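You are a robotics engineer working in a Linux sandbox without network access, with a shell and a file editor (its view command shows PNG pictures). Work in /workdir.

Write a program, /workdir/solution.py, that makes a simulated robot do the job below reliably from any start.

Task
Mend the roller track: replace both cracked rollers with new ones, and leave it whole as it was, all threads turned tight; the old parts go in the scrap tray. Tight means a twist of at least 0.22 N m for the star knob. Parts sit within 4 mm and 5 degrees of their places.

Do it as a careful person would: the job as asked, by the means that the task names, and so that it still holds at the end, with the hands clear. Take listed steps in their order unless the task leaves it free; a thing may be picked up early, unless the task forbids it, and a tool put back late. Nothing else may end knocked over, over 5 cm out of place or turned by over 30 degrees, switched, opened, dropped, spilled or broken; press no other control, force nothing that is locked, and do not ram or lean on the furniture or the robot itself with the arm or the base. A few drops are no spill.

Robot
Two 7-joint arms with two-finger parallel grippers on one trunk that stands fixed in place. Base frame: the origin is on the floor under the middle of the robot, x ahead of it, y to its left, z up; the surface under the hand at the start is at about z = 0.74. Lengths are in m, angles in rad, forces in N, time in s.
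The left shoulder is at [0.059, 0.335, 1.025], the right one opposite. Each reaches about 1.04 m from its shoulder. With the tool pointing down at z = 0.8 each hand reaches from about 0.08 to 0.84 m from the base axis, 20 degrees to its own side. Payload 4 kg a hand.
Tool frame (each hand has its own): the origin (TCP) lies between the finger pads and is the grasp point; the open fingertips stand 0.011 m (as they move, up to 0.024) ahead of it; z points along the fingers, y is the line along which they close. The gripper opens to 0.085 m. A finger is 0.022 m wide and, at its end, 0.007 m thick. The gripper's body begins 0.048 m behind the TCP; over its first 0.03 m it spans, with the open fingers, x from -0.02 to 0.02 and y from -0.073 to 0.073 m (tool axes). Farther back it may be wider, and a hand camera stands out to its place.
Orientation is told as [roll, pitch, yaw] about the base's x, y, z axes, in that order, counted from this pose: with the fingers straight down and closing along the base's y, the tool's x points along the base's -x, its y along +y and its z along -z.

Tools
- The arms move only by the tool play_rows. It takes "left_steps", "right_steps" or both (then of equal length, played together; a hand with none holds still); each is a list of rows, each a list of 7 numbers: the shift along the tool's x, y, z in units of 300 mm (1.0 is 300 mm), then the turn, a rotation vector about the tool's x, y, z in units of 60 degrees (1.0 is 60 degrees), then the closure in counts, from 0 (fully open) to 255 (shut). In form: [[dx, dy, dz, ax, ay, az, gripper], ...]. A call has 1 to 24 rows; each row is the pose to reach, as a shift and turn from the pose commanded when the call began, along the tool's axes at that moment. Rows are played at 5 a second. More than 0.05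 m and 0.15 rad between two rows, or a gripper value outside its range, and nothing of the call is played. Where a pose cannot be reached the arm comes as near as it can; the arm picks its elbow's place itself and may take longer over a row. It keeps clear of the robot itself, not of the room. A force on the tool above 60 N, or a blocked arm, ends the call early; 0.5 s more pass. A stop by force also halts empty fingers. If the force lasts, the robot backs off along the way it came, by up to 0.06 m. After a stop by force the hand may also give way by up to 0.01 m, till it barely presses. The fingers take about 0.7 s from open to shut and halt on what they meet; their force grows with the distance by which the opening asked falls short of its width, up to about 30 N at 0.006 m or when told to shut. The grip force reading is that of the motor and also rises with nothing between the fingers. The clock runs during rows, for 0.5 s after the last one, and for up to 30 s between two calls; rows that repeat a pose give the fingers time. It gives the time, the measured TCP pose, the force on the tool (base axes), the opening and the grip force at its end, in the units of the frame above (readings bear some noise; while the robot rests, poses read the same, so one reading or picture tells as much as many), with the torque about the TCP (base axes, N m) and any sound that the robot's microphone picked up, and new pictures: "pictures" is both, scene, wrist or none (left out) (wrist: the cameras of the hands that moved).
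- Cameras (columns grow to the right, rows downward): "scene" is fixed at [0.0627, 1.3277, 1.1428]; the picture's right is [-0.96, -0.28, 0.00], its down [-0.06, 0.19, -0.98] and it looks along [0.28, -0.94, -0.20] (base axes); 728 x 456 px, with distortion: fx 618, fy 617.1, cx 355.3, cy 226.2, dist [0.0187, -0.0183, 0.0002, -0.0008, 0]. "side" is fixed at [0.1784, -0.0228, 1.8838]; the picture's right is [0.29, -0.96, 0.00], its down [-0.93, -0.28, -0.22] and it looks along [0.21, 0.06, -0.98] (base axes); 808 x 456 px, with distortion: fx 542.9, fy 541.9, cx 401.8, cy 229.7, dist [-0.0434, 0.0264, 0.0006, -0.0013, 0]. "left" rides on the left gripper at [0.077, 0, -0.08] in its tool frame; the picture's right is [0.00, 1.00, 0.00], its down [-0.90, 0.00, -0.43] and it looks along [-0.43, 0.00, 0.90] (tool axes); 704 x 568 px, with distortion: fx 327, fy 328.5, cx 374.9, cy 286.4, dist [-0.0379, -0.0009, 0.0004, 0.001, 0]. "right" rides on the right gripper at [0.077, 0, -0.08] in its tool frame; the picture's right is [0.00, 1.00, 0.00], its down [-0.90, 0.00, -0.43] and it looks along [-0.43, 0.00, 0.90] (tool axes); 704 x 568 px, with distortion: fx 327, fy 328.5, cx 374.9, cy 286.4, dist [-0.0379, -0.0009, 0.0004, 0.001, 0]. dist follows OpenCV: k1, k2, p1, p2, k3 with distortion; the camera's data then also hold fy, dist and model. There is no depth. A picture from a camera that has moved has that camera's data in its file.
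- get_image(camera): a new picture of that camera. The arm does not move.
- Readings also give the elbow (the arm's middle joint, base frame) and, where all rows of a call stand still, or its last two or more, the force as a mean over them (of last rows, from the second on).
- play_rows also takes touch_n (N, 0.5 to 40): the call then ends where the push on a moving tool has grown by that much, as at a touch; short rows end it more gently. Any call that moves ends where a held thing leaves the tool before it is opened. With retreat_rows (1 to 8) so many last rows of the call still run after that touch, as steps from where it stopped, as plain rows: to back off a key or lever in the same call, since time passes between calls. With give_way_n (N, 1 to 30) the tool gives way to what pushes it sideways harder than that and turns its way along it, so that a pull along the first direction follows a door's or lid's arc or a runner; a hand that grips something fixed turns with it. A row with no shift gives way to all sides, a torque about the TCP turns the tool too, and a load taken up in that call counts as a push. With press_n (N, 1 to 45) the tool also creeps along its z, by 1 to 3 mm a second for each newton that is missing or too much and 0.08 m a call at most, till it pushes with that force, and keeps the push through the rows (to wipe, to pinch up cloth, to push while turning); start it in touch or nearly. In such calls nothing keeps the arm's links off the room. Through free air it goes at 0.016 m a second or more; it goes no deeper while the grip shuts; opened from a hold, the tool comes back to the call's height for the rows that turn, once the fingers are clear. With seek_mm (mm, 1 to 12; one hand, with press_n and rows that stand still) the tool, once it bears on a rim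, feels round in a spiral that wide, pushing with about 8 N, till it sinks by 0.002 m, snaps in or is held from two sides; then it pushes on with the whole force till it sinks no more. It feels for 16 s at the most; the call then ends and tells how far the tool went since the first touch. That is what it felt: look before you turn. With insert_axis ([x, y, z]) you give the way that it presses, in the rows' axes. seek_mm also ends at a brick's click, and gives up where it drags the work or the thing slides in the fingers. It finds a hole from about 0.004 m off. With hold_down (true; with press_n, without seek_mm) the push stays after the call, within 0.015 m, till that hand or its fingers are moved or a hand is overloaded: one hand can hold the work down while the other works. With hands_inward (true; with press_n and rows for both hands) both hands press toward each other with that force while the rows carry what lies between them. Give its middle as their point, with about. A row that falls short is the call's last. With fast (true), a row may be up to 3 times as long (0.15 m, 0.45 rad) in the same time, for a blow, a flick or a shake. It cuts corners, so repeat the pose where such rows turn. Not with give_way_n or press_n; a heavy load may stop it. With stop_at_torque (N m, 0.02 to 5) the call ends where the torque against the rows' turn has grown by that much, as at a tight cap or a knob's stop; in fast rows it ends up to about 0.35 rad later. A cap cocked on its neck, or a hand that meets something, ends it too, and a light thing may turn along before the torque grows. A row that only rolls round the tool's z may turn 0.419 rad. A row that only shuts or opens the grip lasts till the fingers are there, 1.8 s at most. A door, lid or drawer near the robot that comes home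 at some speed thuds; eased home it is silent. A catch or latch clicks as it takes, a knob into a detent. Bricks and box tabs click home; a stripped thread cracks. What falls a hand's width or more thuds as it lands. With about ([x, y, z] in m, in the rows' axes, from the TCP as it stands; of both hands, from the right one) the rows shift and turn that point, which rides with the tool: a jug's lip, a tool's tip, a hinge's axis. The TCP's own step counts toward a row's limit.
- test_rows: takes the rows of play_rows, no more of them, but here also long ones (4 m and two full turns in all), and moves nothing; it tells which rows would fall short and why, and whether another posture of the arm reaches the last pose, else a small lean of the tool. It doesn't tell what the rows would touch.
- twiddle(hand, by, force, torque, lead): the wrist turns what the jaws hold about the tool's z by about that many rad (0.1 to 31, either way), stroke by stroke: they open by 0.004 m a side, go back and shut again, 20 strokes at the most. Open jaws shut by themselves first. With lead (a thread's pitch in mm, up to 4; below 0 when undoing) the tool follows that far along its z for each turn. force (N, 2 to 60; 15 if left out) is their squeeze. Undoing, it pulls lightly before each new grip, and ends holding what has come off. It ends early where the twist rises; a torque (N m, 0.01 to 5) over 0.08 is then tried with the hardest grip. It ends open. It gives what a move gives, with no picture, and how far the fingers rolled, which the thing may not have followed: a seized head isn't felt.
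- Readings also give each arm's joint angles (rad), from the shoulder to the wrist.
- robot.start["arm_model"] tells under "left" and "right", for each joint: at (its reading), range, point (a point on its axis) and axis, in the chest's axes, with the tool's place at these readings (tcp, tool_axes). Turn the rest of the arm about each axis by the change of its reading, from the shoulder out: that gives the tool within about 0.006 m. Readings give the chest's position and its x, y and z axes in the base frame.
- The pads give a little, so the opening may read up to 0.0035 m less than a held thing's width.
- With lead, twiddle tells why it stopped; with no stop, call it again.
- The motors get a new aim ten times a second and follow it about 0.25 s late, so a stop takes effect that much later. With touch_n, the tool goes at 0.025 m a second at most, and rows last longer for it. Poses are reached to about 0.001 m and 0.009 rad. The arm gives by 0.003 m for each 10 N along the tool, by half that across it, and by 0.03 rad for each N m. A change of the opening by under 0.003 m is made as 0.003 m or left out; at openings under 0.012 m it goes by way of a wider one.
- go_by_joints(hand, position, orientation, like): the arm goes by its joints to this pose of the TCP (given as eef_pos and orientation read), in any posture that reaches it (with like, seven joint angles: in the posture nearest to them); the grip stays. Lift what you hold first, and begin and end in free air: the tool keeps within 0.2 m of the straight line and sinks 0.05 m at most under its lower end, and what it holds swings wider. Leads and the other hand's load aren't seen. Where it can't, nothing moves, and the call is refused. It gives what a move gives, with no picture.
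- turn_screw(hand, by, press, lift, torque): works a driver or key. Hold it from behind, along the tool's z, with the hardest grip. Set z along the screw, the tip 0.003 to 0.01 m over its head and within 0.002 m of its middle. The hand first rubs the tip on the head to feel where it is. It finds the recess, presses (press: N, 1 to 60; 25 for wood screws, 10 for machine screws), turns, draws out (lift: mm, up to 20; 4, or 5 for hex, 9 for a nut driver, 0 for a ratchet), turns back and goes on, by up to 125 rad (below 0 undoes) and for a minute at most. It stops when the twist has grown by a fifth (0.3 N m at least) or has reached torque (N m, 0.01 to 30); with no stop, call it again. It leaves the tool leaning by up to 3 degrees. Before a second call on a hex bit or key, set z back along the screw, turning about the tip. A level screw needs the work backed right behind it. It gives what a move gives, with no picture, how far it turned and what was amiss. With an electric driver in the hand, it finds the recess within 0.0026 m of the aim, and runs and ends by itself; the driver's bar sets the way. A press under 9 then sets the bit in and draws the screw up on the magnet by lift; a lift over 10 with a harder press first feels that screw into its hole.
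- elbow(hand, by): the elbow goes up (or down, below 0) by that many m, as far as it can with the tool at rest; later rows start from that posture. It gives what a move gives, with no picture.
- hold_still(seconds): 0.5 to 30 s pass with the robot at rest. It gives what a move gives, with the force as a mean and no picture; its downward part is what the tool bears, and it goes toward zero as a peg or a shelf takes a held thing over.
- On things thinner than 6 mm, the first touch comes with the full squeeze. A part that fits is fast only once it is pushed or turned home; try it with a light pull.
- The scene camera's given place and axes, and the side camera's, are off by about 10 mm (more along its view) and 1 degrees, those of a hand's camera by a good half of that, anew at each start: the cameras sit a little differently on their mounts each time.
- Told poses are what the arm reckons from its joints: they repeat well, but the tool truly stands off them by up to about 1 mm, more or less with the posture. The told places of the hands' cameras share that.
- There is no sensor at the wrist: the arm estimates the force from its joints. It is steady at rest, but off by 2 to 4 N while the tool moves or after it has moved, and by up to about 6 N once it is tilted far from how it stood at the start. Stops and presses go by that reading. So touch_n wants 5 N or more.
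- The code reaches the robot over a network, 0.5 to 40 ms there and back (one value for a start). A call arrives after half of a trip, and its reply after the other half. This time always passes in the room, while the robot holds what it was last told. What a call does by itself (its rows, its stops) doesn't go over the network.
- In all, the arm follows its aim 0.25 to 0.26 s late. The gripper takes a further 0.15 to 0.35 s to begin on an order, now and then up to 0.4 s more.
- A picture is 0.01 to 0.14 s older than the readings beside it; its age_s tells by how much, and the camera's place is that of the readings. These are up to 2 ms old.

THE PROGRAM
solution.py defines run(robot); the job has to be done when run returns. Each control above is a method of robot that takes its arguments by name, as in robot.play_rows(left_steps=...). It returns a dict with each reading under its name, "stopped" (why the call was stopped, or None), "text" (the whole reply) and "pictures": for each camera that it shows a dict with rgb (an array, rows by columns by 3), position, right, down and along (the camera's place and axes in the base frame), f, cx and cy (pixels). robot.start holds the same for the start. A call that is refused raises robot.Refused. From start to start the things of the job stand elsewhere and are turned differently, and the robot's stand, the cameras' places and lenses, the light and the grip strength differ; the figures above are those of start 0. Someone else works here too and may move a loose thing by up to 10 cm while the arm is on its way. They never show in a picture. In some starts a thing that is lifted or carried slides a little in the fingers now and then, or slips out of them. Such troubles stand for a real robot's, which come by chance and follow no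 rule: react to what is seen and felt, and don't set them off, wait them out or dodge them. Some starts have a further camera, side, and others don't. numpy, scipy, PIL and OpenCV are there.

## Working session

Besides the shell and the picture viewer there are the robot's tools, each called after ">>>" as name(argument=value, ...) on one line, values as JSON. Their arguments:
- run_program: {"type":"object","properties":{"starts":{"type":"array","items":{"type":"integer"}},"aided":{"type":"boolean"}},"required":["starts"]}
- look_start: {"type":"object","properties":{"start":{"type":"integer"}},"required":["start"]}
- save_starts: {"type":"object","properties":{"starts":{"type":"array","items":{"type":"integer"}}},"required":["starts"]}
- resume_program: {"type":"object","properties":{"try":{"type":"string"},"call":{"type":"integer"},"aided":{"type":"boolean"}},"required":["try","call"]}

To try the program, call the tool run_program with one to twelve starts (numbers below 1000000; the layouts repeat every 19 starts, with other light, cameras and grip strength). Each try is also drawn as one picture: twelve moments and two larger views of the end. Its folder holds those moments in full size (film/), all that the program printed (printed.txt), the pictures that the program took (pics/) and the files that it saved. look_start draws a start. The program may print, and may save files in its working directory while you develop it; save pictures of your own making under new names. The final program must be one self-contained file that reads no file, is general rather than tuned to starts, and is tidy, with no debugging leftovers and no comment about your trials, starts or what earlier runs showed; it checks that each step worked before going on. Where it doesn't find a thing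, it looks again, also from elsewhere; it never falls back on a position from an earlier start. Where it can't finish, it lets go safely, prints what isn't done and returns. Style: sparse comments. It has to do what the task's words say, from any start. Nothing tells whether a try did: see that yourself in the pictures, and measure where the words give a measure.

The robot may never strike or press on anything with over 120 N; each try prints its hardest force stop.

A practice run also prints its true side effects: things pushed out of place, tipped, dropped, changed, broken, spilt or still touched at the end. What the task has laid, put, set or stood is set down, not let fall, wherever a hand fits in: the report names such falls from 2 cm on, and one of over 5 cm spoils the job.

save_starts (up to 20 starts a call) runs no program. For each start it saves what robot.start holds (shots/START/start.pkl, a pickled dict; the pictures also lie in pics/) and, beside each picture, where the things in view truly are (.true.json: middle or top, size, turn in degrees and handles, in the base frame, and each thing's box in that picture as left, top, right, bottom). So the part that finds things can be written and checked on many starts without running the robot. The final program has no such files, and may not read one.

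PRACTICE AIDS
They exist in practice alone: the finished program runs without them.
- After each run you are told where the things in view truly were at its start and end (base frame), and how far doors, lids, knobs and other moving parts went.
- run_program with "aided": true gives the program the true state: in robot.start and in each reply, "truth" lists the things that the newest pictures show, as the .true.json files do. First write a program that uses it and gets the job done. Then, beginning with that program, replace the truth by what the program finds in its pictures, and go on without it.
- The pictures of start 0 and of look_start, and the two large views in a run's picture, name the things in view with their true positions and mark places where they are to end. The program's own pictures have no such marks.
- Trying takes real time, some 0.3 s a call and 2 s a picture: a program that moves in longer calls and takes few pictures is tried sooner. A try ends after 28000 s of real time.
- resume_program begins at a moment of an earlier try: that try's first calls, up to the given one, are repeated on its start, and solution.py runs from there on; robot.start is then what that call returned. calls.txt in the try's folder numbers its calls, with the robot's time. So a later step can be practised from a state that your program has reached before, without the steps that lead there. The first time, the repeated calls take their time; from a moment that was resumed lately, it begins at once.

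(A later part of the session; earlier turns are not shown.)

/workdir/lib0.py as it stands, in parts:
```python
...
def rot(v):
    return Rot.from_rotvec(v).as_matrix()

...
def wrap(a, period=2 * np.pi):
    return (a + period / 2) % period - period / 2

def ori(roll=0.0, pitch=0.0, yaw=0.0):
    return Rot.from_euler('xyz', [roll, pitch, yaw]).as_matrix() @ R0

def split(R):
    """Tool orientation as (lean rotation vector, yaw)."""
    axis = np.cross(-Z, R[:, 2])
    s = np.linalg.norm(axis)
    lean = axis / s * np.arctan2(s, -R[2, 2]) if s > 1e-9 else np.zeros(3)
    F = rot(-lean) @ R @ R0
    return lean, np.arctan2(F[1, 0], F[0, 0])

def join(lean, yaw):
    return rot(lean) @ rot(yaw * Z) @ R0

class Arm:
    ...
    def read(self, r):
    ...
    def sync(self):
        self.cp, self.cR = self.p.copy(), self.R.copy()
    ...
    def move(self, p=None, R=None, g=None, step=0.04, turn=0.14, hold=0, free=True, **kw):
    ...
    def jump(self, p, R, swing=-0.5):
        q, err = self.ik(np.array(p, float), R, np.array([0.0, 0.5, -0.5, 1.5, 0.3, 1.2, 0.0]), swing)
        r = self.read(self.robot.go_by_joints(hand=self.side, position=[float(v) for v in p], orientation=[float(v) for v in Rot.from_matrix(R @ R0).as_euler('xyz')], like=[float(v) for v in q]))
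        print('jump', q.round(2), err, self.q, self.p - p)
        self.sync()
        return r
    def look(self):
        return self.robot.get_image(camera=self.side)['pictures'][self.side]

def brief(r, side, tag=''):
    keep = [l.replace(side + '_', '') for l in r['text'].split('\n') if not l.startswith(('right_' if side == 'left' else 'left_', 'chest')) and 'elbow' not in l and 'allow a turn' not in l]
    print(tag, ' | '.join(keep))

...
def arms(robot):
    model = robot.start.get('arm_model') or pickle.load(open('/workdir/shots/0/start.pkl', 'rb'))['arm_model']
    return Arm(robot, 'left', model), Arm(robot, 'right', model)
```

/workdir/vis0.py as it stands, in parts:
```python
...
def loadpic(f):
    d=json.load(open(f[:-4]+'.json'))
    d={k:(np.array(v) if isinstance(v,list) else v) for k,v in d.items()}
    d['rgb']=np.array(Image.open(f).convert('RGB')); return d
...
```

```bash
cd /workdir; d=$(ls -d runs/* | tail -1); cut -c1-400 $d/printed.txt; ls $d/pics | grep png | xargs
```

```text
jump [ 0.27  0.23 -0.5   1.79  0.12  1.16 -0.8 ] 1.3276849541386123e-05 [ 0.3    0.223 -0.459  1.787  0.105  1.155 -0.791] [0.0001 0.0003 0.    ]
0 0.0407 [ 0.48 -0.01 -0.19] [ 1.32 -0.3   0.86] [0.0004 0.     0.0007] 0.001
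10 0.04 [-0.55  0.11 -0.04] [2.36 0.29 1.45] [0.0005 0.     0.0002] -0.005
20 0.0381 [-0.24  0.12 -0.09] [0.3  0.74 0.48] [ 0.0003  0.0002 -0.0002] 0.006
30 0.0352 [ 0.35  0.35 -0.27] [1.23 0.15 1.23] [-0.0001  0.0001 -0.0001] -0.002
40 0.0385 [-0.04  0.23 -0.16] [0.25 1.13 0.27] [-0.001  -0.0006  0.0006] 0.003
50 0.04 [-0.09 -0.41 -0.11] [ 0.31 -1.5   0.44] [-0.0004 -0.0001  0.0004] -0.007
60 0.0407 [-0.46 -0.19  0.03] [-0.67  0.94  1.29] [-0.0002 -0.0001 -0.0001] 0.006
   T star knob [0.345, -0.02, 0.832] -90.0 0 [0.818, 0.847]
   T star knob [0.545, -0.02, 0.832] -90.0 0 [0.818, 0.847]
0.02 0.015 0.0407 [-0.04 -0.15 -0.12] [-0.48  0.71 -0.01]
0.04 0.037 0.0407 [-0.09 -0.1  -0.23] [-0.67  0.6   0.53]
0.06 0.053 0.0407 [-0.23 -0.15 -0.23] [-0.83  1.26  0.05]
0.08 0.075 0.0407 [-0.16 -0.13 -0.25] [-0.98  0.58  0.5 ]
0.1 0.098 0.0407 [-0.16 -0.09 -0.25] [-0.67  0.48  0.75]
0.12 0.114 0.0407 [-0.16 -0.24 -0.21] [-0.92  0.58  1.05]
0.14 0.137 0.0407 [-0.18 -0.16 -0.25] [-0.69  0.49  1.28]
0.16 0.156 0.0407 [-0.27 -0.12 -0.25] [-0.82  1.04  0.96]
0.18 0.175 0.0407 [-0.17 -0.08 -0.24] [-0.25  1.36  0.78]
0.2 0.198 0.0407 [-0.07 -0.1  -0.24] [-0.26  1.03  0.83]
0.22 0.215 0.0407 [-0.05 -0.04 -0.24] [0.13 0.87 0.51]
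0.24 0.238 0.0407 [ 0.02  0.   -0.17] [-0.03  1.16  0.75]
0.26 0.259 0.0407 [-0.17  0.03 -0.06] [0.24 1.15 0.65]
0.28 0.277 0.0407 [-0.13  0.01 -0.1 ] [0.07 0.72 0.16]
0.4 0.4 0.0407 [-0.22 -0.1  -0.08] [-0.44  0.72 -0.12]
0.5 0.498 0.0407 [-0.22  0.13 -0.1 ] [ 0.81  0.6  -0.59]
0.6 0.597 0.0407 [-0.05  0.12 -0.25] [1.24 0.03 1.08]
0.5 0.5 0.0407 [-0.01  0.16 -0.1 ] [ 1.13 -0.75  0.41]
0.4 0.398 0.0407 [-0.22 -0.01 -0.15] [ 0.35  0.09 -0.22]
0.3 0.297 0.0407 [-0.14  0.28 -0.15] [ 1.07  0.17 -0.31]
0.28 0.281 0.0407 [-0.06  0.15 -0.11] [ 1.17  0.02 -0.51]
0.26 0.259 0.0407 [-0.05  0.11 -0.07] [ 1.2   0.48 -0.14]
0.24 0.241 0.0407 [ 0.06  0.18 -0.05] [0.71 0.19 0.3 ]
0.22 0.219 0.0407 [-0.09  0.09 -0.05] [0.38 0.45 0.54]
0.2 0.203 0.0407 [-0.12  0.13 -0.07] [0.49 0.19 0.26]
0.18 0.181 0.0407 [-0.07  0.11 -0.03] [0.8  0.04 0.41]
0.16 0.158 0.0407 [-0.03  0.18 -0.02] [ 1.1  -0.29  0.28]
0.14 0.142 0.0407 [-0.07  0.13 -0.18] [ 0.72  0.19 -0.02]
0.12 0.119 0.0407 [ 0.    0.06 -0.18] [ 0.67  0.02 -0.26]
0.1 0.104 0.0407 [ 0.01  0.06 -0.24] [ 0.93 -0.1   0.17]
0.08 0.081 0.0407 [ 0.02  0.16 -0.18] [ 0.9  -0.17  0.38]
0.06 0.058 0.0407 [-0.1   0.1  -0.25] [0.72 0.22 0.06]
0.04 0.043 0.0407 [-0.13  0.04 -0.13] [0.84 0.33 0.24]
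0.02 0.02 0.0407 [-0.16 -0.06 -0.17] [ 0.98 -0.05  0.32]
-0.0 -0.004 0.0407 [ 0.04  0.07 -0.28] [0.73 0.15 1.08]
-0.02 -0.021 0.0407 [ 0.16 -0.1  -0.11] [1.59 0.43 1.22]
-0.04 -0.039 0.0407 [ 0.52  0.09 -0.28] [1.03 0.13 1.42]
-0.06 -0.06 0.0407 [ 0.09  0.35 -0.38] [0.51 0.12 0.5 ]
-0.08 -0.081 0.0407 [-0.3  -0.17  0.01] [-0.17 -0.06  2.05]
-0.1 -0.098 0.0407 [-0.63 -0.12 -0.23] [-0.34 -0.38  1.81]
-0.12 -0.119 0.0407 [ 0.42  0.09 -0.19] [ 0.75 -0.4   0.97]
   T star knob [0.345, -0.02, 0.832] -96.0 0 [0.818, 0.847]
   T star knob [0.545, -0.02, 0.832] -90.0 0 [0.818, 0.847]
000_left.png 000_right.png 000_scene.png 000_side.png 032_right.png 085_right.png
```

```bash
cd /workdir; cat > ex5.py <<'E'

def kyaw(robot, cam='right'):
    r = robot.get_image(camera=cam)
    return [(t['yaw'], t['foot_top_z'][0]) for t in r['truth'] if 'knob' in t['name']]

def run(robot):
    L, A = arms(robot)
    L.move([0.40, 0.40, 1.08])
    K = np.array([0.345, -0.02, 0.846])
    y0 = np.pi + np.pi / 6
    A.jump([0.345, -0.10, 1.0], ori(yaw=y0))
    A.move(K + [0, 0, 0.05], g=80)
    A.move(K, hold=2)
    print('open', A.moment)
    A.move(g=255, hold=2, free=False)
    print('shut', A.moment, A.width)
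    for d in np.arange(0.0, -1.3, -0.06):
        r = A.move(K, ori(yaw=y0 + d), hold=2, free=False)
        print(round(d, 3), round(wrap(split(A.R)[1] - y0), 3), A.width, r['right_grasp_force'], A.moment, A.force, kyaw(robot), [l for l in r['text'].split('\n') if 'sound' in l or 'stop' in l])
    A.move(g=80, hold=2, free=False)
    print('open', A.moment, kyaw(robot))
    K = np.array([0.545, -0.02, 0.846])
    A.move(A.cp + [0, 0, 0.06]); A.move(K + [0, 0, 0.06], ori(yaw=y0)); A.move(K)
    for tq in (0.1, 0.2, 0.3, 0.4, 0.5, 0.7, 1.0, 2.0):
        r = A.read(robot.twiddle(hand='right', by=3, force=30, torque=tq, lead=1.25)); A.sync()
        brief(r, 'right', tq); print(kyaw(robot))
E
cat lib0.py ex5.py > solution.py
```

```text
(no output)
```

>>> run_program(starts=[0], aided=true)

```text
start 0: the program ran to its end; ended at 178 s after 70 calls; force stops 0; side effects: none; picture: runs/007_start0/film.png
truly, at the start (base frame, m): roller middle [0.445, 0.11, 0.782], turned -90.0 degrees; roller middle [0.462, 0.444, 0.758], turned 135.0 degrees; roller middle [0.445, 0.006, 0.782], turned -90.0 degrees; roller middle [0.445, -0.046, 0.782], turned -90.0 degrees; roller middle [0.426, 0.294, 0.766], turned -115.0 degrees; roller middle [0.445, -0.15, 0.782], turned -90.0 degrees; guide rail middle [0.345, -0.02, 0.805], turned -90.0 degrees; guide rail middle [0.545, -0.02, 0.805], turned -90.0 degrees; star knob middle [0.345, -0.02, 0.832], turned -90.0 degrees; star knob middle [0.545, -0.02, 0.832], turned -90.0 degrees; cracked roller middle [0.445, 0.058, 0.782], turned -90.0 degrees; cracked roller middle [0.445, -0.098, 0.782], turned -90.0 degrees; track scrap top [0.445, -0.33, 0.744], turned -90.0 degrees; scrap tray middle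 [0.445, -0.33, 0.757], turned -90.0 degrees; roller cradle middle [0.44, 0.323, 0.756], turned -115.0 degrees
truly, at the end (base frame, m): roller middle [0.445, 0.11, 0.782], turned -90.0 degrees; roller middle [0.462, 0.444, 0.758], turned 135.0 degrees; roller middle [0.445, 0.006, 0.782], turned -90.0 degrees; roller middle [0.445, -0.046, 0.782], turned -90.0 degrees; roller middle [0.426, 0.294, 0.766], turned -115.0 degrees; roller middle [0.445, -0.15, 0.782], turned -90.0 degrees; guide rail middle [0.345, -0.02, 0.805], turned -90.0 degrees; guide rail middle [0.545, -0.02, 0.805], turned -90.0 degrees; star knob middle [0.345, -0.02, 0.832], turned -128.0 degrees; star knob middle [0.545, -0.02, 0.832], turned -128.0 degrees; cracked roller middle [0.445, 0.058, 0.782], turned -90.0 degrees; cracked roller middle [0.445, -0.098, 0.782], turned -90.0 degrees; track scrap top [0.445, -0.33, 0.744], turned -90.0 degrees; leaflet middle [0.782, -0.059, 0.873], turned -96.0 degrees; scrap tray middle [0.445, -0.33, 0.757], turned -90.0 degrees; roller cradle middle [0.44, 0.323, 0.756], turned -115.0 degrees
 torque asked for
[(-128.0, 0.818), (-103.0, 0.818)]
0.3 time_s: 84.9 | eef_pos: [0.5454, -0.0198, 0.8464] | orientation: [-0.002, 0.002, -2.884] | force: [-0.7, 0.5, -0.1] | mean force: [-0.57, 0.38, 0.09] | moment: [-0.12, -0.17, -0.28] | gripper_width: 0.0522 | grasp_force: 0.0 | joint angles: [0.435, 0.827, -0.253, 1.288, 0.213, 1.051, -0.456] | fingers rolled: 0.0 | strokes: 2 | stopped: the twist at the wrist rose to the torque asked for
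[(-128.0, 0.818), (-106.0, 0.818)]
0.4 time_s: 97.8 | eef_pos: [0.5453, -0.0197, 0.8466] | orientation: [-0.001, 0.0, -2.924] | force: [-0.2, 0.1, -1.4] | mean force: [-0.21, 0.17, -1.37] | moment: [-0.05, -0.14, -0.21] | gripper_width: 0.0522 | grasp_force: 0.0 | joint angles: [0.442, 0.827, -0.239, 1.285, 0.201, 1.052, -0.487] | fingers rolled: 0.017 | strokes: 2 | stopped: the twist at the wrist rose to the torque asked for
[(-128.0, 0.818), (-108.0, 0.818)]
0.5 time_s: 110.2 | eef_pos: [0.5457, -0.0197, 0.8468] | orientation: [-0.002, 0.0, -3.03] | force: [-0.1, 0.8, 0.5] | mean force: [-0.01, 0.92, 0.53] | moment: [-0.19, 0.03, -0.03] | gripper_width: 0.0522 | grasp_force: 0.1 | joint angles: [0.457, 0.824, -0.208, 1.285, 0.173, 1.049, -0.574] | fingers rolled: 0.017 | strokes: 2 | stopped: the twist at the wrist rose to the torque asked for
[(-128.0, 0.818), (-115.0, 0.818)]
0.7 time_s: 123.2 | eef_pos: [0.5457, -0.0195, 0.8474] | orientation: [-0.002, 0.003, -3.11] | force: [0.7, 0.9, 0.2] | mean force: [0.69, 1.0, 0.12] | moment: [-0.25, 0.0, -0.07] | gripper_width: 0.0522 | grasp_force: 0.0 | joint angles: [0.471, 0.819, -0.182, 1.288, 0.152, 1.044, -0.642] | fingers rolled: 0.017 | strokes: 2 | stopped: the twist at the wrist rose to the torque asked for
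[(-128.0, 0.818), (-119.0, 0.818)]
1.0 time_s: 150.3 | eef_pos: [0.545, -0.0197, 0.8473] | orientation: [-0.004, 0.003, -3.096] | force: [0.6, -0.2, -2.0] | mean force: [0.62, -0.18, -1.85] | moment: [-0.01, 0.06, -0.08] | gripper_width: 0.0522 | grasp_force: 0.1 | joint angles: [0.492, 0.813, -0.141, 1.293, 0.117, 1.038, -0.604] | fingers rolled: 3.002 | strokes: 3
[(-128.0, 0.818), (-128.0, 0.818)]
2.0 time_s: 177.9 | eef_pos: [0.5453, -0.0196, 0.8464] | orientation: [-0.003, 0.007, -3.079] | force: [0.7, 0.2, -0.2] | mean force: [0.54, 0.15, 0.19] | moment: [-0.24, 0.1, -0.07] | gripper_width: 0.0562 | grasp_force: 0.0 | joint angles: [0.508, 0.81, -0.11, 1.299, 0.094, 1.03, -0.569] | fingers rolled: 3.002 | strokes: 3
[(-128.0, 0.818), (-128.0, 0.818)]
```

```bash
cd /workdir; d=$(ls -d runs/* | tail -1); cut -c1-500 $d/printed.txt | head -26
```

```text
jump [ 0.27  0.23 -0.5   1.79  0.12  1.16 -0.28] 5.3871970190653245e-05 [ 0.253  0.229 -0.52   1.789  0.126  1.155 -0.29 ] [ 0.      0.0002 -0.0002]
open [-0.37 -0.15 -0.25]
shut [ 0.28 -0.03 -0.21] 0.0352
0.0 -0.0 0.0352 29.6 [ 0.08 -0.48 -0.02] [ 1.56 -0.83  1.54] [(-90.0, 0.818), (-90.0, 0.818)] []
-0.06 -0.057 0.0352 29.1 [-0.53 -0.37  0.15] [ 1.16 -0.64  0.9 ] [(-93.0, 0.818), (-90.0, 0.818)] []
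-0.12 -0.117 0.0352 29.8 [-0.51 -0.31  0.06] [ 0.69 -0.87  1.18] [(-96.0, 0.818), (-90.0, 0.818)] []
-0.18 -0.172 0.0352 30.3 [-0.64 -0.25 -0.07] [ 0.78 -0.3   1.35] [(-100.0, 0.818), (-90.0, 0.818)] []
-0.24 -0.227 0.0352 29.7 [-0.22  0.09  0.15] [ 0.88 -1.34  1.34] [(-102.0, 0.818), (-90.0, 0.818)] []
-0.3 -0.288 0.0355 29.3 [ 0.32 -0.37  0.34] [ 0.71 -0.42  1.16] [(-106.0, 0.818), (-90.0, 0.818)] []
-0.36 -0.342 0.0355 29.8 [-0.67  0.5   0.38] [ 1.6  -0.16  1.31] [(-109.0, 0.818), (-90.0, 0.818)] []
-0.42 -0.4 0.0355 29.8 [-0.03 -0.09  0.67] [1.45 0.31 1.07] [(-112.0, 0.818), (-90.0, 0.818)] []
-0.48 -0.459 0.0355 30.1 [-0.6   0.37  0.45] [ 0.84 -0.12  0.62] [(-115.0, 0.818), (-90.0, 0.818)] []
-0.54 -0.515 0.0359 29.8 [-0.51  0.58  0.69] [ 2.18 -1.13  0.94] [(-118.0, 0.818), (-90.0, 0.818)] []
-0.6 -0.573 0.0359 30.4 [ 0.68 -0.38  0.86] [ 1.81 -1.62  0.95] [(-120.0, 0.818), (-90.0, 0.818)] []
-0.66 -0.628 0.0363 30.4 [-0.5   0.39  0.92] [ 2.62 -1.04  1.48] [(-123.0, 0.818), (-90.0, 0.818)] []
-0.72 -0.684 0.0363 29.6 [-0.01 -0.28  0.99] [ 2.24 -1.07  1.61] [(-125.0, 0.818), (-90.0, 0.818)] []
-0.78 -0.749 0.0374 29.8 [-0.39  0.38  0.96] [ 0.58 -0.62  1.61] [(-126.0, 0.818), (-90.0, 0.818)] []
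-0.84 -0.817 0.0385 29.9 [-0.24  0.09  0.79] [2.69 0.3  1.15] [(-127.0, 0.818), (-90.0, 0.818)] []
-0.9 -0.88 0.0392 30.4 [ 0.22 -0.33  0.41] [0.73 0.57 0.82] [(-127.0, 0.818), (-90.0, 0.818)] []
-0.96 -0.933 0.0396 29.6 [-0.65  0.54  0.61] [-0.16  1.49  0.69] [(-127.0, 0.818), (-90.0, 0.818)] []
-1.02 -0.997 0.04 29.3 [ 0.03 -0.36  0.49] [-0.56 -0.15 -0.18] [(-127.0, 0.818), (-90.0, 0.818)] []
-1.08 -1.056 0.0403 29.5 [ 0.23 -0.3   0.42] [ 0.48 -0.65  0.43] [(-127.0, 0.818), (-90.0, 0.818)] []
-1.14 -1.12 0.0407 30.1 [ 0.34 -0.44  0.41] [-0.26 -0.46  0.63] [(-128.0, 0.818), (-90.0, 0.818)] []
-1.2 -1.18 0.0407 29.9 [ 0.3  -0.48  0.31] [-0.31  0.06 -0.04] [(-128.0, 0.818), (-90.0, 0.818)] []
-1.26 -1.244 0.0407 29.8 [-0.58  0.09  0.38] [-0.09 -0.29  0.41] [(-128.0, 0.818), (-90.0, 0.818)] []
open [-0.09 -0.16 -0.1 ] [(-128.0, 0.818), (-90.0, 0.818)]
```

```bash
cd /workdir; python3 -c "
from lib0 import *
for s in range(0,19,2):
    d=pickle.load(open(f'shots/{s}/start.pkl','rb'))
    for c in ['left','right']:
        p=d['pictures'][c]; R=ori(*d[c+'_orientation'])
        Rm=np.array([p['right'],p['down'],p['along']])
        print(s,c,(R.T@(p['position']-d[c+'_eef_pos'])).round(4),(Rm@R).round(4)[[0,2]].ravel(), d[c+'_orientation'])
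"; cat runs/005_start0/pics/0{41,49,61}_left.json
```

```text
0 left [ 0.0766 -0.0004 -0.0796] [-9.000e-04  1.000e+00  5.000e-04 -4.303e-01 -8.000e-04  9.027e-01] [0.0, 0.0, 0.0]
0 right [ 0.0775 -0.0004 -0.0803] [-0.0019  1.      0.0015 -0.4315 -0.0022  0.9021] [0.002, 0.0, 0.0]
2 left [ 0.0769 -0.0001 -0.0792] [-4.000e-04  1.000e+00  7.000e-04 -4.290e-01 -7.000e-04  9.033e-01] [0.0, -0.002, 0.0]
2 right [ 0.0778  0.0001 -0.0801] [ 2.000e-04  1.000e+00  8.000e-04 -4.296e-01 -7.000e-04  9.030e-01] [0.0, 0.0, 0.0]
4 left [ 0.0771 -0.0001 -0.0796] [-7.000e-04  1.000e+00 -1.000e-03 -4.279e-01  6.000e-04  9.039e-01] [0.0, 0.0, 0.0]
4 right [ 0.0775  0.0008 -0.0803] [-3.000e-04  1.000e+00 -8.000e-04 -4.284e-01  6.000e-04  9.036e-01] [0.0, 0.0, 0.0]
6 left [ 0.0769  0.0002 -0.0793] [ 8.000e-04  1.000e+00 -7.000e-04 -4.321e-01  1.000e-03  9.018e-01] [0.0, 0.002, 0.0]
6 right [ 0.0763 -0.0004 -0.0803] [ 7.000e-04  1.000e+00 -6.000e-04 -4.314e-01  8.000e-04  9.021e-01] [0.0, 0.0, 0.001]
8 left [ 0.0766  0.0001 -0.0798] [-1.000e-03  1.000e+00 -2.000e-04 -4.292e-01 -2.000e-04  9.033e-01] [0.0, -0.002, 0.0]
8 right [ 0.0777 -0.0005 -0.0802] [-1.100e-03  1.000e+00 -3.000e-04 -4.310e-01 -2.000e-04  9.024e-01] [0.003, -0.001, -0.003]
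10 left [ 0.0766  0.     -0.0795] [ 5.000e-04  1.000e+00  1.000e-03 -4.310e-01 -7.000e-04  9.024e-01] [-0.001, -0.002, 0.0]
10 right [ 0.0774 -0.0006 -0.0802] [-5.000e-04  1.000e+00  0.000e+00 -4.312e-01 -3.000e-04  9.022e-01] [0.0, 0.0, 0.002]
12 left [ 0.0768  0.0002 -0.0795] [-0.000e+00  1.000e+00 -1.000e-03 -4.310e-01  9.000e-04  9.024e-01] [0.0, -0.005, 0.002]
12 right [ 0.0774 -0.0012 -0.0801] [-6.000e-04  1.000e+00 -1.800e-03 -4.307e-01  1.300e-03  9.025e-01] [0.0, -0.003, 0.0]
14 left [ 0.0765  0.0001 -0.0795] [-1.000e-04  1.000e+00  5.000e-04 -4.310e-01 -4.000e-04  9.023e-01] [0.0, 0.0, -0.002]
14 right [ 0.0765 -0.0009 -0.0801] [-1.000e-04  1.000e+00  1.900e-03 -4.316e-01 -1.800e-03  9.021e-01] [0.0, 0.0, 0.0]
16 left [ 0.0767  0.     -0.0793] [ 6.000e-04  1.000e+00  1.000e-04 -4.286e-01  2.000e-04  9.036e-01] [0.0, -0.002, 0.0]
16 right [ 0.0763 -0.0003 -0.0803] [-1.100e-03  1.000e+00  7.000e-04 -4.297e-01 -1.100e-03  9.030e-01] [0.0, 0.0, 0.002]
18 left [ 0.0768 -0.0003 -0.0794] [-0.0013  1.      0.0016 -0.431  -0.002   0.9023] [0.002, 0.0, 0.002]
18 right [ 0.0775 -0.0007 -0.08  ] [-0.0023  1.      0.0012 -0.4317 -0.0021  0.902 ] [0.0, 0.002, 0.0]
{"position": [0.3452, -0.0969, 0.8978], "right": [-1.0, -0.0033, 0.0], "down": [-0.003, 0.9028, 0.4299], "along": [-0.0014, 0.4299, -0.9028], "f": 327.0, "cx": 374.9, "cy": 286.4, "fy": 328.5, "dist": [-0.0379, -0.0009, 0.0004, 0.001, 0], "model": "radial", "age_s": 0.024}{"position": [0.3447, -0.0971, 0.9787], "right": [-1.0, 0.0067, 0.0003], "down": [0.0062, 0.9023, 0.4313], "along": [0.0026, 0.4312, -0.9023], "f": 327.0, "cx": 374.9, "cy": 286.4, "fy": 328.5, "dist": [-0.0379, -0.0009, 0.0004, 0.001, 0], "model": "radial", "age_s": 0.047}{"position": [0.3446, -0.0167, 0.9186], "right": [-1.0, 0.0028, -0.0012], "down":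 [0.002, 0.9037, 0.428], "along": [0.0022, 0.428, -0.9037], "f": 327.0, "cx": 374.9, "cy": 286.4, "fy": 328.5, "dist": [-0.0379, -0.0009, 0.0004, 0.001, 0], "model": "radial", "age_s": 0.046}
```

```bash
cd /workdir; cat > vis1.py <<'E'
from lib0 import *
from vis0 import loadpic, things, trackc
from scipy.optimize import least_squares
from scipy import ndimage as ndi
from PIL import Image

class View:
    def __init__(self, pic, fix=np.zeros(6)):
        self.rgb = pic['rgb'].astype(np.float32)
        self.told = np.array(pic['position'], float), Rot.from_matrix(np.array([pic['right'], pic['down'], pic['along']])).as_matrix()
        self.f, self.c, self.dist = np.array([pic['f'], pic['fy']]), np.array([pic['cx'], pic['cy']]), pic['dist']
        self.mount(fix)
    def mount(self, fix):
        self.pos, self.R = self.told[0] + self.told[1].T @ fix[:3], rot(fix[3:]) @ self.told[1]
    def project(self, P):
        c = (P - self.pos) @ self.R.T
        z = np.maximum(c[..., 2], 1e-3)
        x, y = c[..., 0] / z, c[..., 1] / z
        k1, k2, p1, p2, k3 = self.dist
        r2 = np.minimum(x * x + y * y, 4)
        g = 1 + r2 * (k1 + r2 * (k2 + r2 * k3))
        return np.stack([x * g + 2 * p1 * x * y + p2 * (r2 + 2 * x * x), y * g + p1 * (r2 + 2 * y * y) + 2 * p2 * x * y], -1) * self.f + self.c
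    def sample(self, uv, img=None):
        uv = uv.astype(np.float32)
        return cv2.remap(self.rgb if img is None else img, uv[..., 0], uv[..., 1], cv2.INTER_LINEAR, borderMode=cv2.BORDER_REPLICATE)
    def ortho(self, x0, x1, y0, y1, z, res):
        X, Y = np.meshgrid(np.arange(x0, x1, res), np.arange(y0, y1, res), indexing='ij')
        return self.sample(self.project(np.stack([X, Y, np.full_like(X, z)], -1)))

def blue(c):
    return (c[..., 2] - np.maximum(c[..., 0], 0.8 * c[..., 1])) / (c[..., 2] + 15)

def box_outline(half, eye, gap=0.004):
    P, T, O = [], [], []
    E = np.eye(3)
    for k in range(3):
        i, j = (k + 1) % 3, (k + 2) % 3
        s = np.linspace(-1, 1, int(2 * half[k] / gap * (1 if half[k] > 0.05 else 2)) + 2)[1:-1] * half[k]
        for a in (-1, 1):
            for b in (-1, 1):
                if (a * eye[i] > half[i]) != (b * eye[j] > half[j]):
                    P.append(a * half[i] * E[i] + b * half[j] * E[j] + s[:, None] * E[k])
                    T.append(np.tile(E[k], (len(s), 1)))
                    O.append(np.tile(a * E[i] + b * E[j], (len(s), 1)))
    return np.vstack(P), np.vstack(T), np.vstack(O)

def find_edges(view, P, T, O, score, reach):
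    uv = view.project(P)
    t = view.project(P + 1e-4 * T) - uv
    n = np.stack([t[:, 1], -t[:, 0]], -1) / (np.linalg.norm(t, axis=1)[:, None] + 1e-12)
    n *= np.sign(((view.project(P + 1e-4 * O) - uv) * n).sum(1))[:, None]
    h, w = view.rgb.shape[:2]
    s = np.arange(-reach - 4, reach + 4.1, 0.5)
    line = uv[:, None] + s[None, :, None] * n[:, None]
    tang = np.stack([-n[:, 1], n[:, 0]], -1)[:, None]
    c = sum(view.sample(line + k * tang) for k in (-1, 0, 1)) / 3
    sc = score(c)
    gate = (sc[:, 2:-14] + sc[:, 4:-12]) / 2 - (sc[:, 14:-2] + sc[:, 12:-4]) / 2
    grad = np.linalg.norm(c[:, 9:-7] - c[:, 7:-9], axis=2)
    good = gate > 0.22
    k = np.argmax(np.where(good, grad * gate, 0) * np.exp(-0.5 * (s[8:-8] / (reach + 1)) ** 2), 1)
    i = np.arange(len(P))
    d = c[i, k + 8 + 4] - c[i, k + 8 - 4]
    idx = k[:, None] + 8 + np.arange(-4, 5)
    prof = (c[i[:, None], idx] * d[:, None]).sum(2)
    g = np.maximum(np.diff(prof, axis=1), 0) ** 2
    off = s[k + 8] + (g * np.arange(-1.75, 1.8, 0.5)).sum(1) / (g.sum(1) + 1e-9)
    q = uv + off[:, None] * n
    ok = good[i, k] & (q > 5).all(1) & (q < [w - 6, h - 6]).all(1)
    return ok, q, n
E
cat > t1.py <<'E'
from vis1 import *
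import glob
fs = sorted(glob.glob('runs/002_start0/pics/0*_left.png'))[1:] + ['shots/0/pics/000_left.png']
V = [View(loadpic(f)) for f in fs]
half = np.array([0.0105, 0.16, 0.013])
x = np.r_[np.zeros(6), 0.445, -0.02, 0.805, 0, 0, 0, 0, 0]
def place(x, P, side):
    S = np.sign(np.round(P / half, 3).astype(int))
    return (P + S * x[10:13] + [side * (0.1 + x[13]), 0, 0]) @ rot(x[9] * Z).T + x[6:9]
for reach in (20, 12, 6, 3, 3):
    obs = []
    for v in V:
        v.mount(x[:6])
        for side in (-1, 1):
            P, T, O = box_outline(half, v.pos - x[6:9] - [side * 0.1, 0, 0])
            ok, q, n = find_edges(v, place(x, P, side), T, O, blue, reach)
            obs.append((v, side, P[ok], q[ok], n[ok]))
    def res(x, split=False):
        out = []
        for v, side, P, q, n in obs:
            v.mount(x[:6]); out.append(((v.project(place(x, P, side)) - q) * n).sum(1))
        return out if split else np.concatenate(out + [x[10:] * (1e5 if reach > 3 else 1e2)])
    x = least_squares(res, x, loss='cauchy', f_scale=max(0.5, reach / 5), x_scale=1e-3).x
    print(reach, (x * 1000).round(2), np.median(np.abs(res(x))))
for (v, side, P, q, n), r in zip(obs, res(x, True)): print(len(r), np.median(np.abs(r)).round(2) if len(r) else '', end=' | ')
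np.save('fix0L.npy', x[:6])
ims = []
for v in V[:6]:
    im = v.rgb.astype(np.uint8).copy()
    for (w, side, P, q, n), r in zip(obs, res(x, True)):
        if w is v:
            for a, b in zip(q, r): cv2.circle(im, tuple(np.round(a).astype(int)), 1, (0, 255, 0) if abs(b) < 1 else (255, 0, 0), -1)
    ims.append(im)
Image.fromarray(np.vstack([np.hstack(ims[:2]), np.hstack(ims[2:4])])).save('pics/t.png')
E
time python3 t1.py
```

```text
20 [ 1.7100e+00  3.0000e-02 -2.4100e+00  4.0700e+00 -7.3400e+00 -3.8300e+00
  4.4473e+02 -2.1010e+01  8.0509e+02 -1.4400e+00  1.8000e-01 -0.0000e+00
 -1.0000e-02  1.0000e-02] 0.4591129107092566
12 [ 1.7400e+00  1.8000e-01 -2.3500e+00  3.7400e+00 -7.7800e+00 -3.7300e+00
  4.4485e+02 -2.0920e+01  8.0510e+02 -1.1300e+00  2.5000e-01 -0.0000e+00
 -0.0000e+00  1.0000e-02] 0.4215410461608355
6 [ 1.7600e+00  1.7000e-01 -2.2800e+00  3.8300e+00 -7.8200e+00 -3.7700e+00
  4.4491e+02 -2.0920e+01  8.0505e+02 -1.1700e+00  2.5000e-01  0.0000e+00
  0.0000e+00  1.0000e-02] 0.3955118481379051
3 [ 1.7600e+00 -9.0000e-02 -2.0700e+00  4.4100e+00 -8.0500e+00 -3.5100e+00
  4.4504e+02 -2.0880e+01  8.0479e+02 -8.8000e-01  1.1000e-01  4.0000e-02
  9.0000e-02  6.0000e-02] 0.332266624543752
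3 [ 1.7500e+00 -1.2000e-01 -2.0400e+00  4.4700e+00 -8.1000e+00 -3.4700e+00
  4.4506e+02 -2.0880e+01  8.0476e+02 -7.7000e-01  1.0000e-01  5.0000e-02
  9.0000e-02  6.0000e-02] 0.3272502564105882
196 0.48 | 137 0.21 | 138 0.34 | 99 0.33 | 113 0.31 | 86 0.39 | 0  | 140 0.45 | 68 0.47 | 81 0.38 | 70 0.22 | 13 1.75 | 172 0.39 | 173 0.27 | 0  | 196 0.27 | 21 0.72 | 73 0.38 | 151 0.33 | 111 0.58 | 185 0.15 | 195 0.2 | 
real	0m3.419s
user	0m3.882s
sys	0m0.265s
```

View /workdir/pics/t.png

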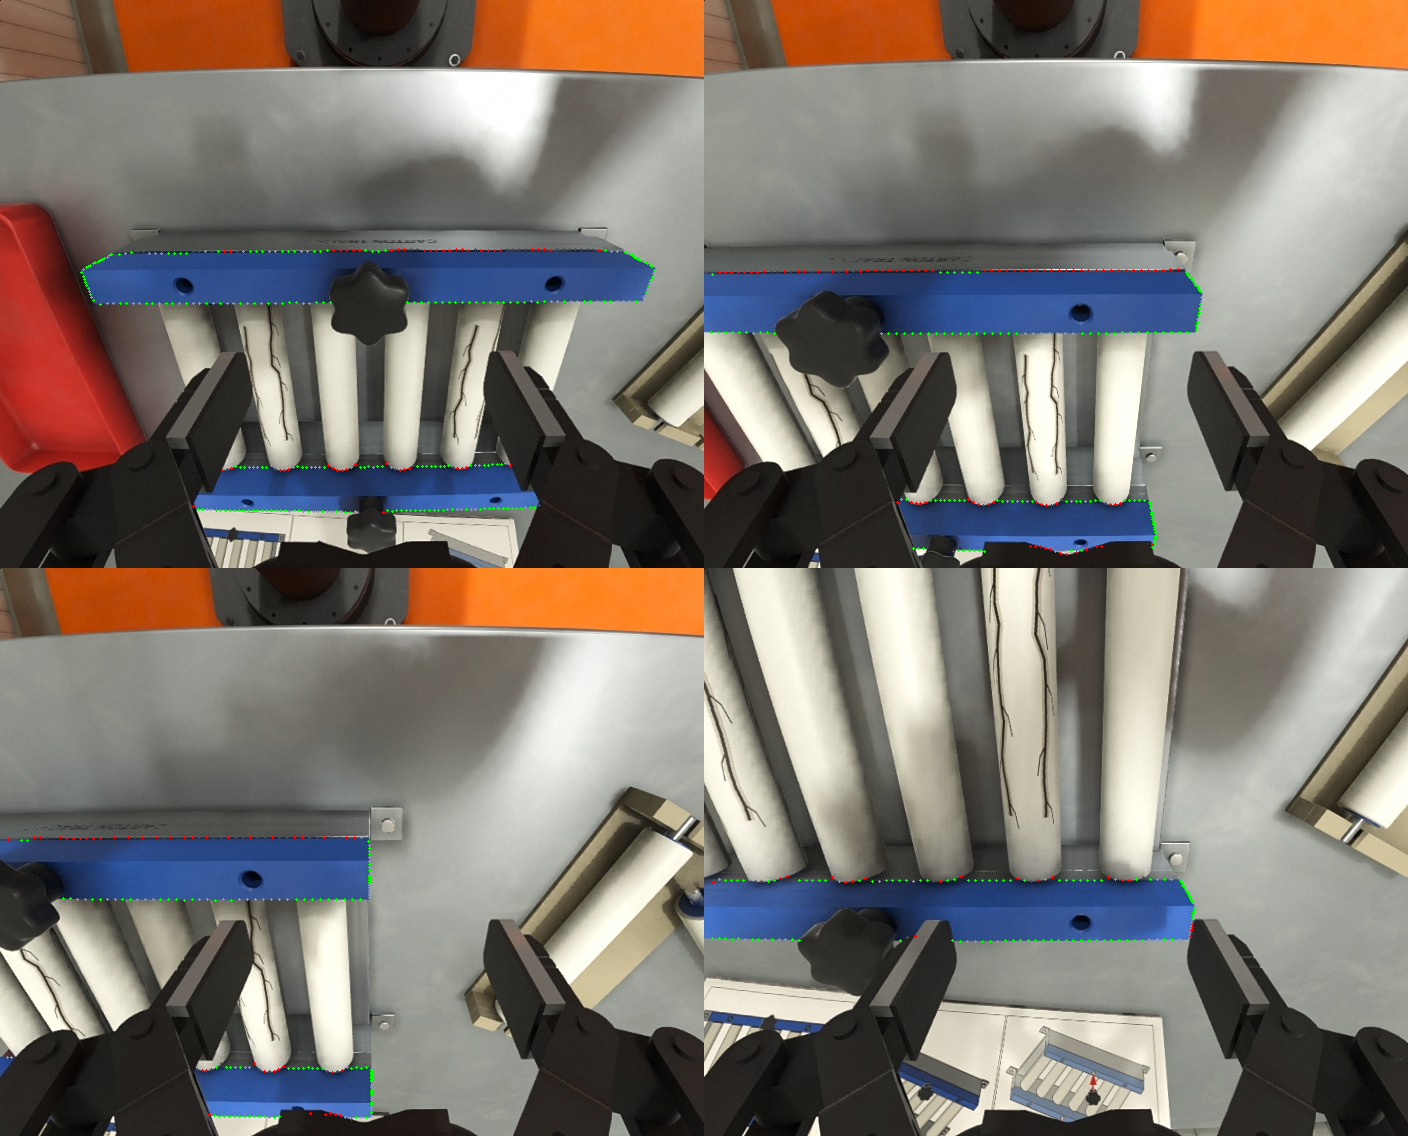

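```bash
cd /workdir; cat > ex6.py <<'E'

def view_pose(arm, target, height, yaw):
    to = arm.shoulder - target
    axis = np.cross(Z, to); axis /= np.linalg.norm(axis)
    for lean in np.arange(0, 0.7, 0.04):
        R = join(axis * lean, yaw)
        p = target - R[:, 2] * height - R[:, 0] * 0.02
        if np.linalg.norm(p - R[:, 2] * 0.31 - arm.shoulder) < 0.70: break
    return p, R

def run(robot):
    L, A = arms(robot)
    c = np.mean([t['centre'] for t in robot.start['truth'] if t['name'] == 'guide rail'], 0)
    log = []
    def shot(arm, target, h, yaw, tag):
        p, R = view_pose(arm, target, h, yaw)
        r = arm.move(p, R, hold=1)
        pic = arm.look()
        log.append((arm.side, tag, pic, arm.p, arm.R, arm.q, p, R))
        print(arm.side, tag, r['time_s'], arm.q, (arm.p - p).round(4))
    L.jump([0.40, 0.45, 1.08], ori(yaw=np.pi))
    for arm in (A, L):
        s = arm.sign
        p, R = view_pose(arm, c, 0.19, 0)
        arm.jump(p, R)
        for k, h in enumerate((0.19, 0.12, 0.19, 0.12)):
            shot(arm, c, h, s * k * np.pi / 2, 'cal')
        for dx in (-0.1, 0.1):
            for yaw in (np.pi, np.pi / 2):
                shot(arm, c + [dx, 0, 0], 0.09, yaw, 'near')
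        if arm is A:
            shot(A, c + [0, -0.31, -0.05], 0.25, np.pi, 'tray')
            A.move([0.4, -0.45, 1.08], ori(yaw=np.pi))
    shot(L, c + [0.03, 0.3, -0.05], 0.33, np.pi, 'spare')
    shot(L, c + [0.03, 0.3, -0.05], 0.33, np.pi / 2, 'spare')
    shot(L, c + [0.03, 0.36, -0.05], 0.33, -np.pi / 2, 'spare')
    pickle.dump((c, log), open('log.pkl', 'wb'))
E
cat lib0.py ex6.py > solution.py
```

```text
(no output)
```

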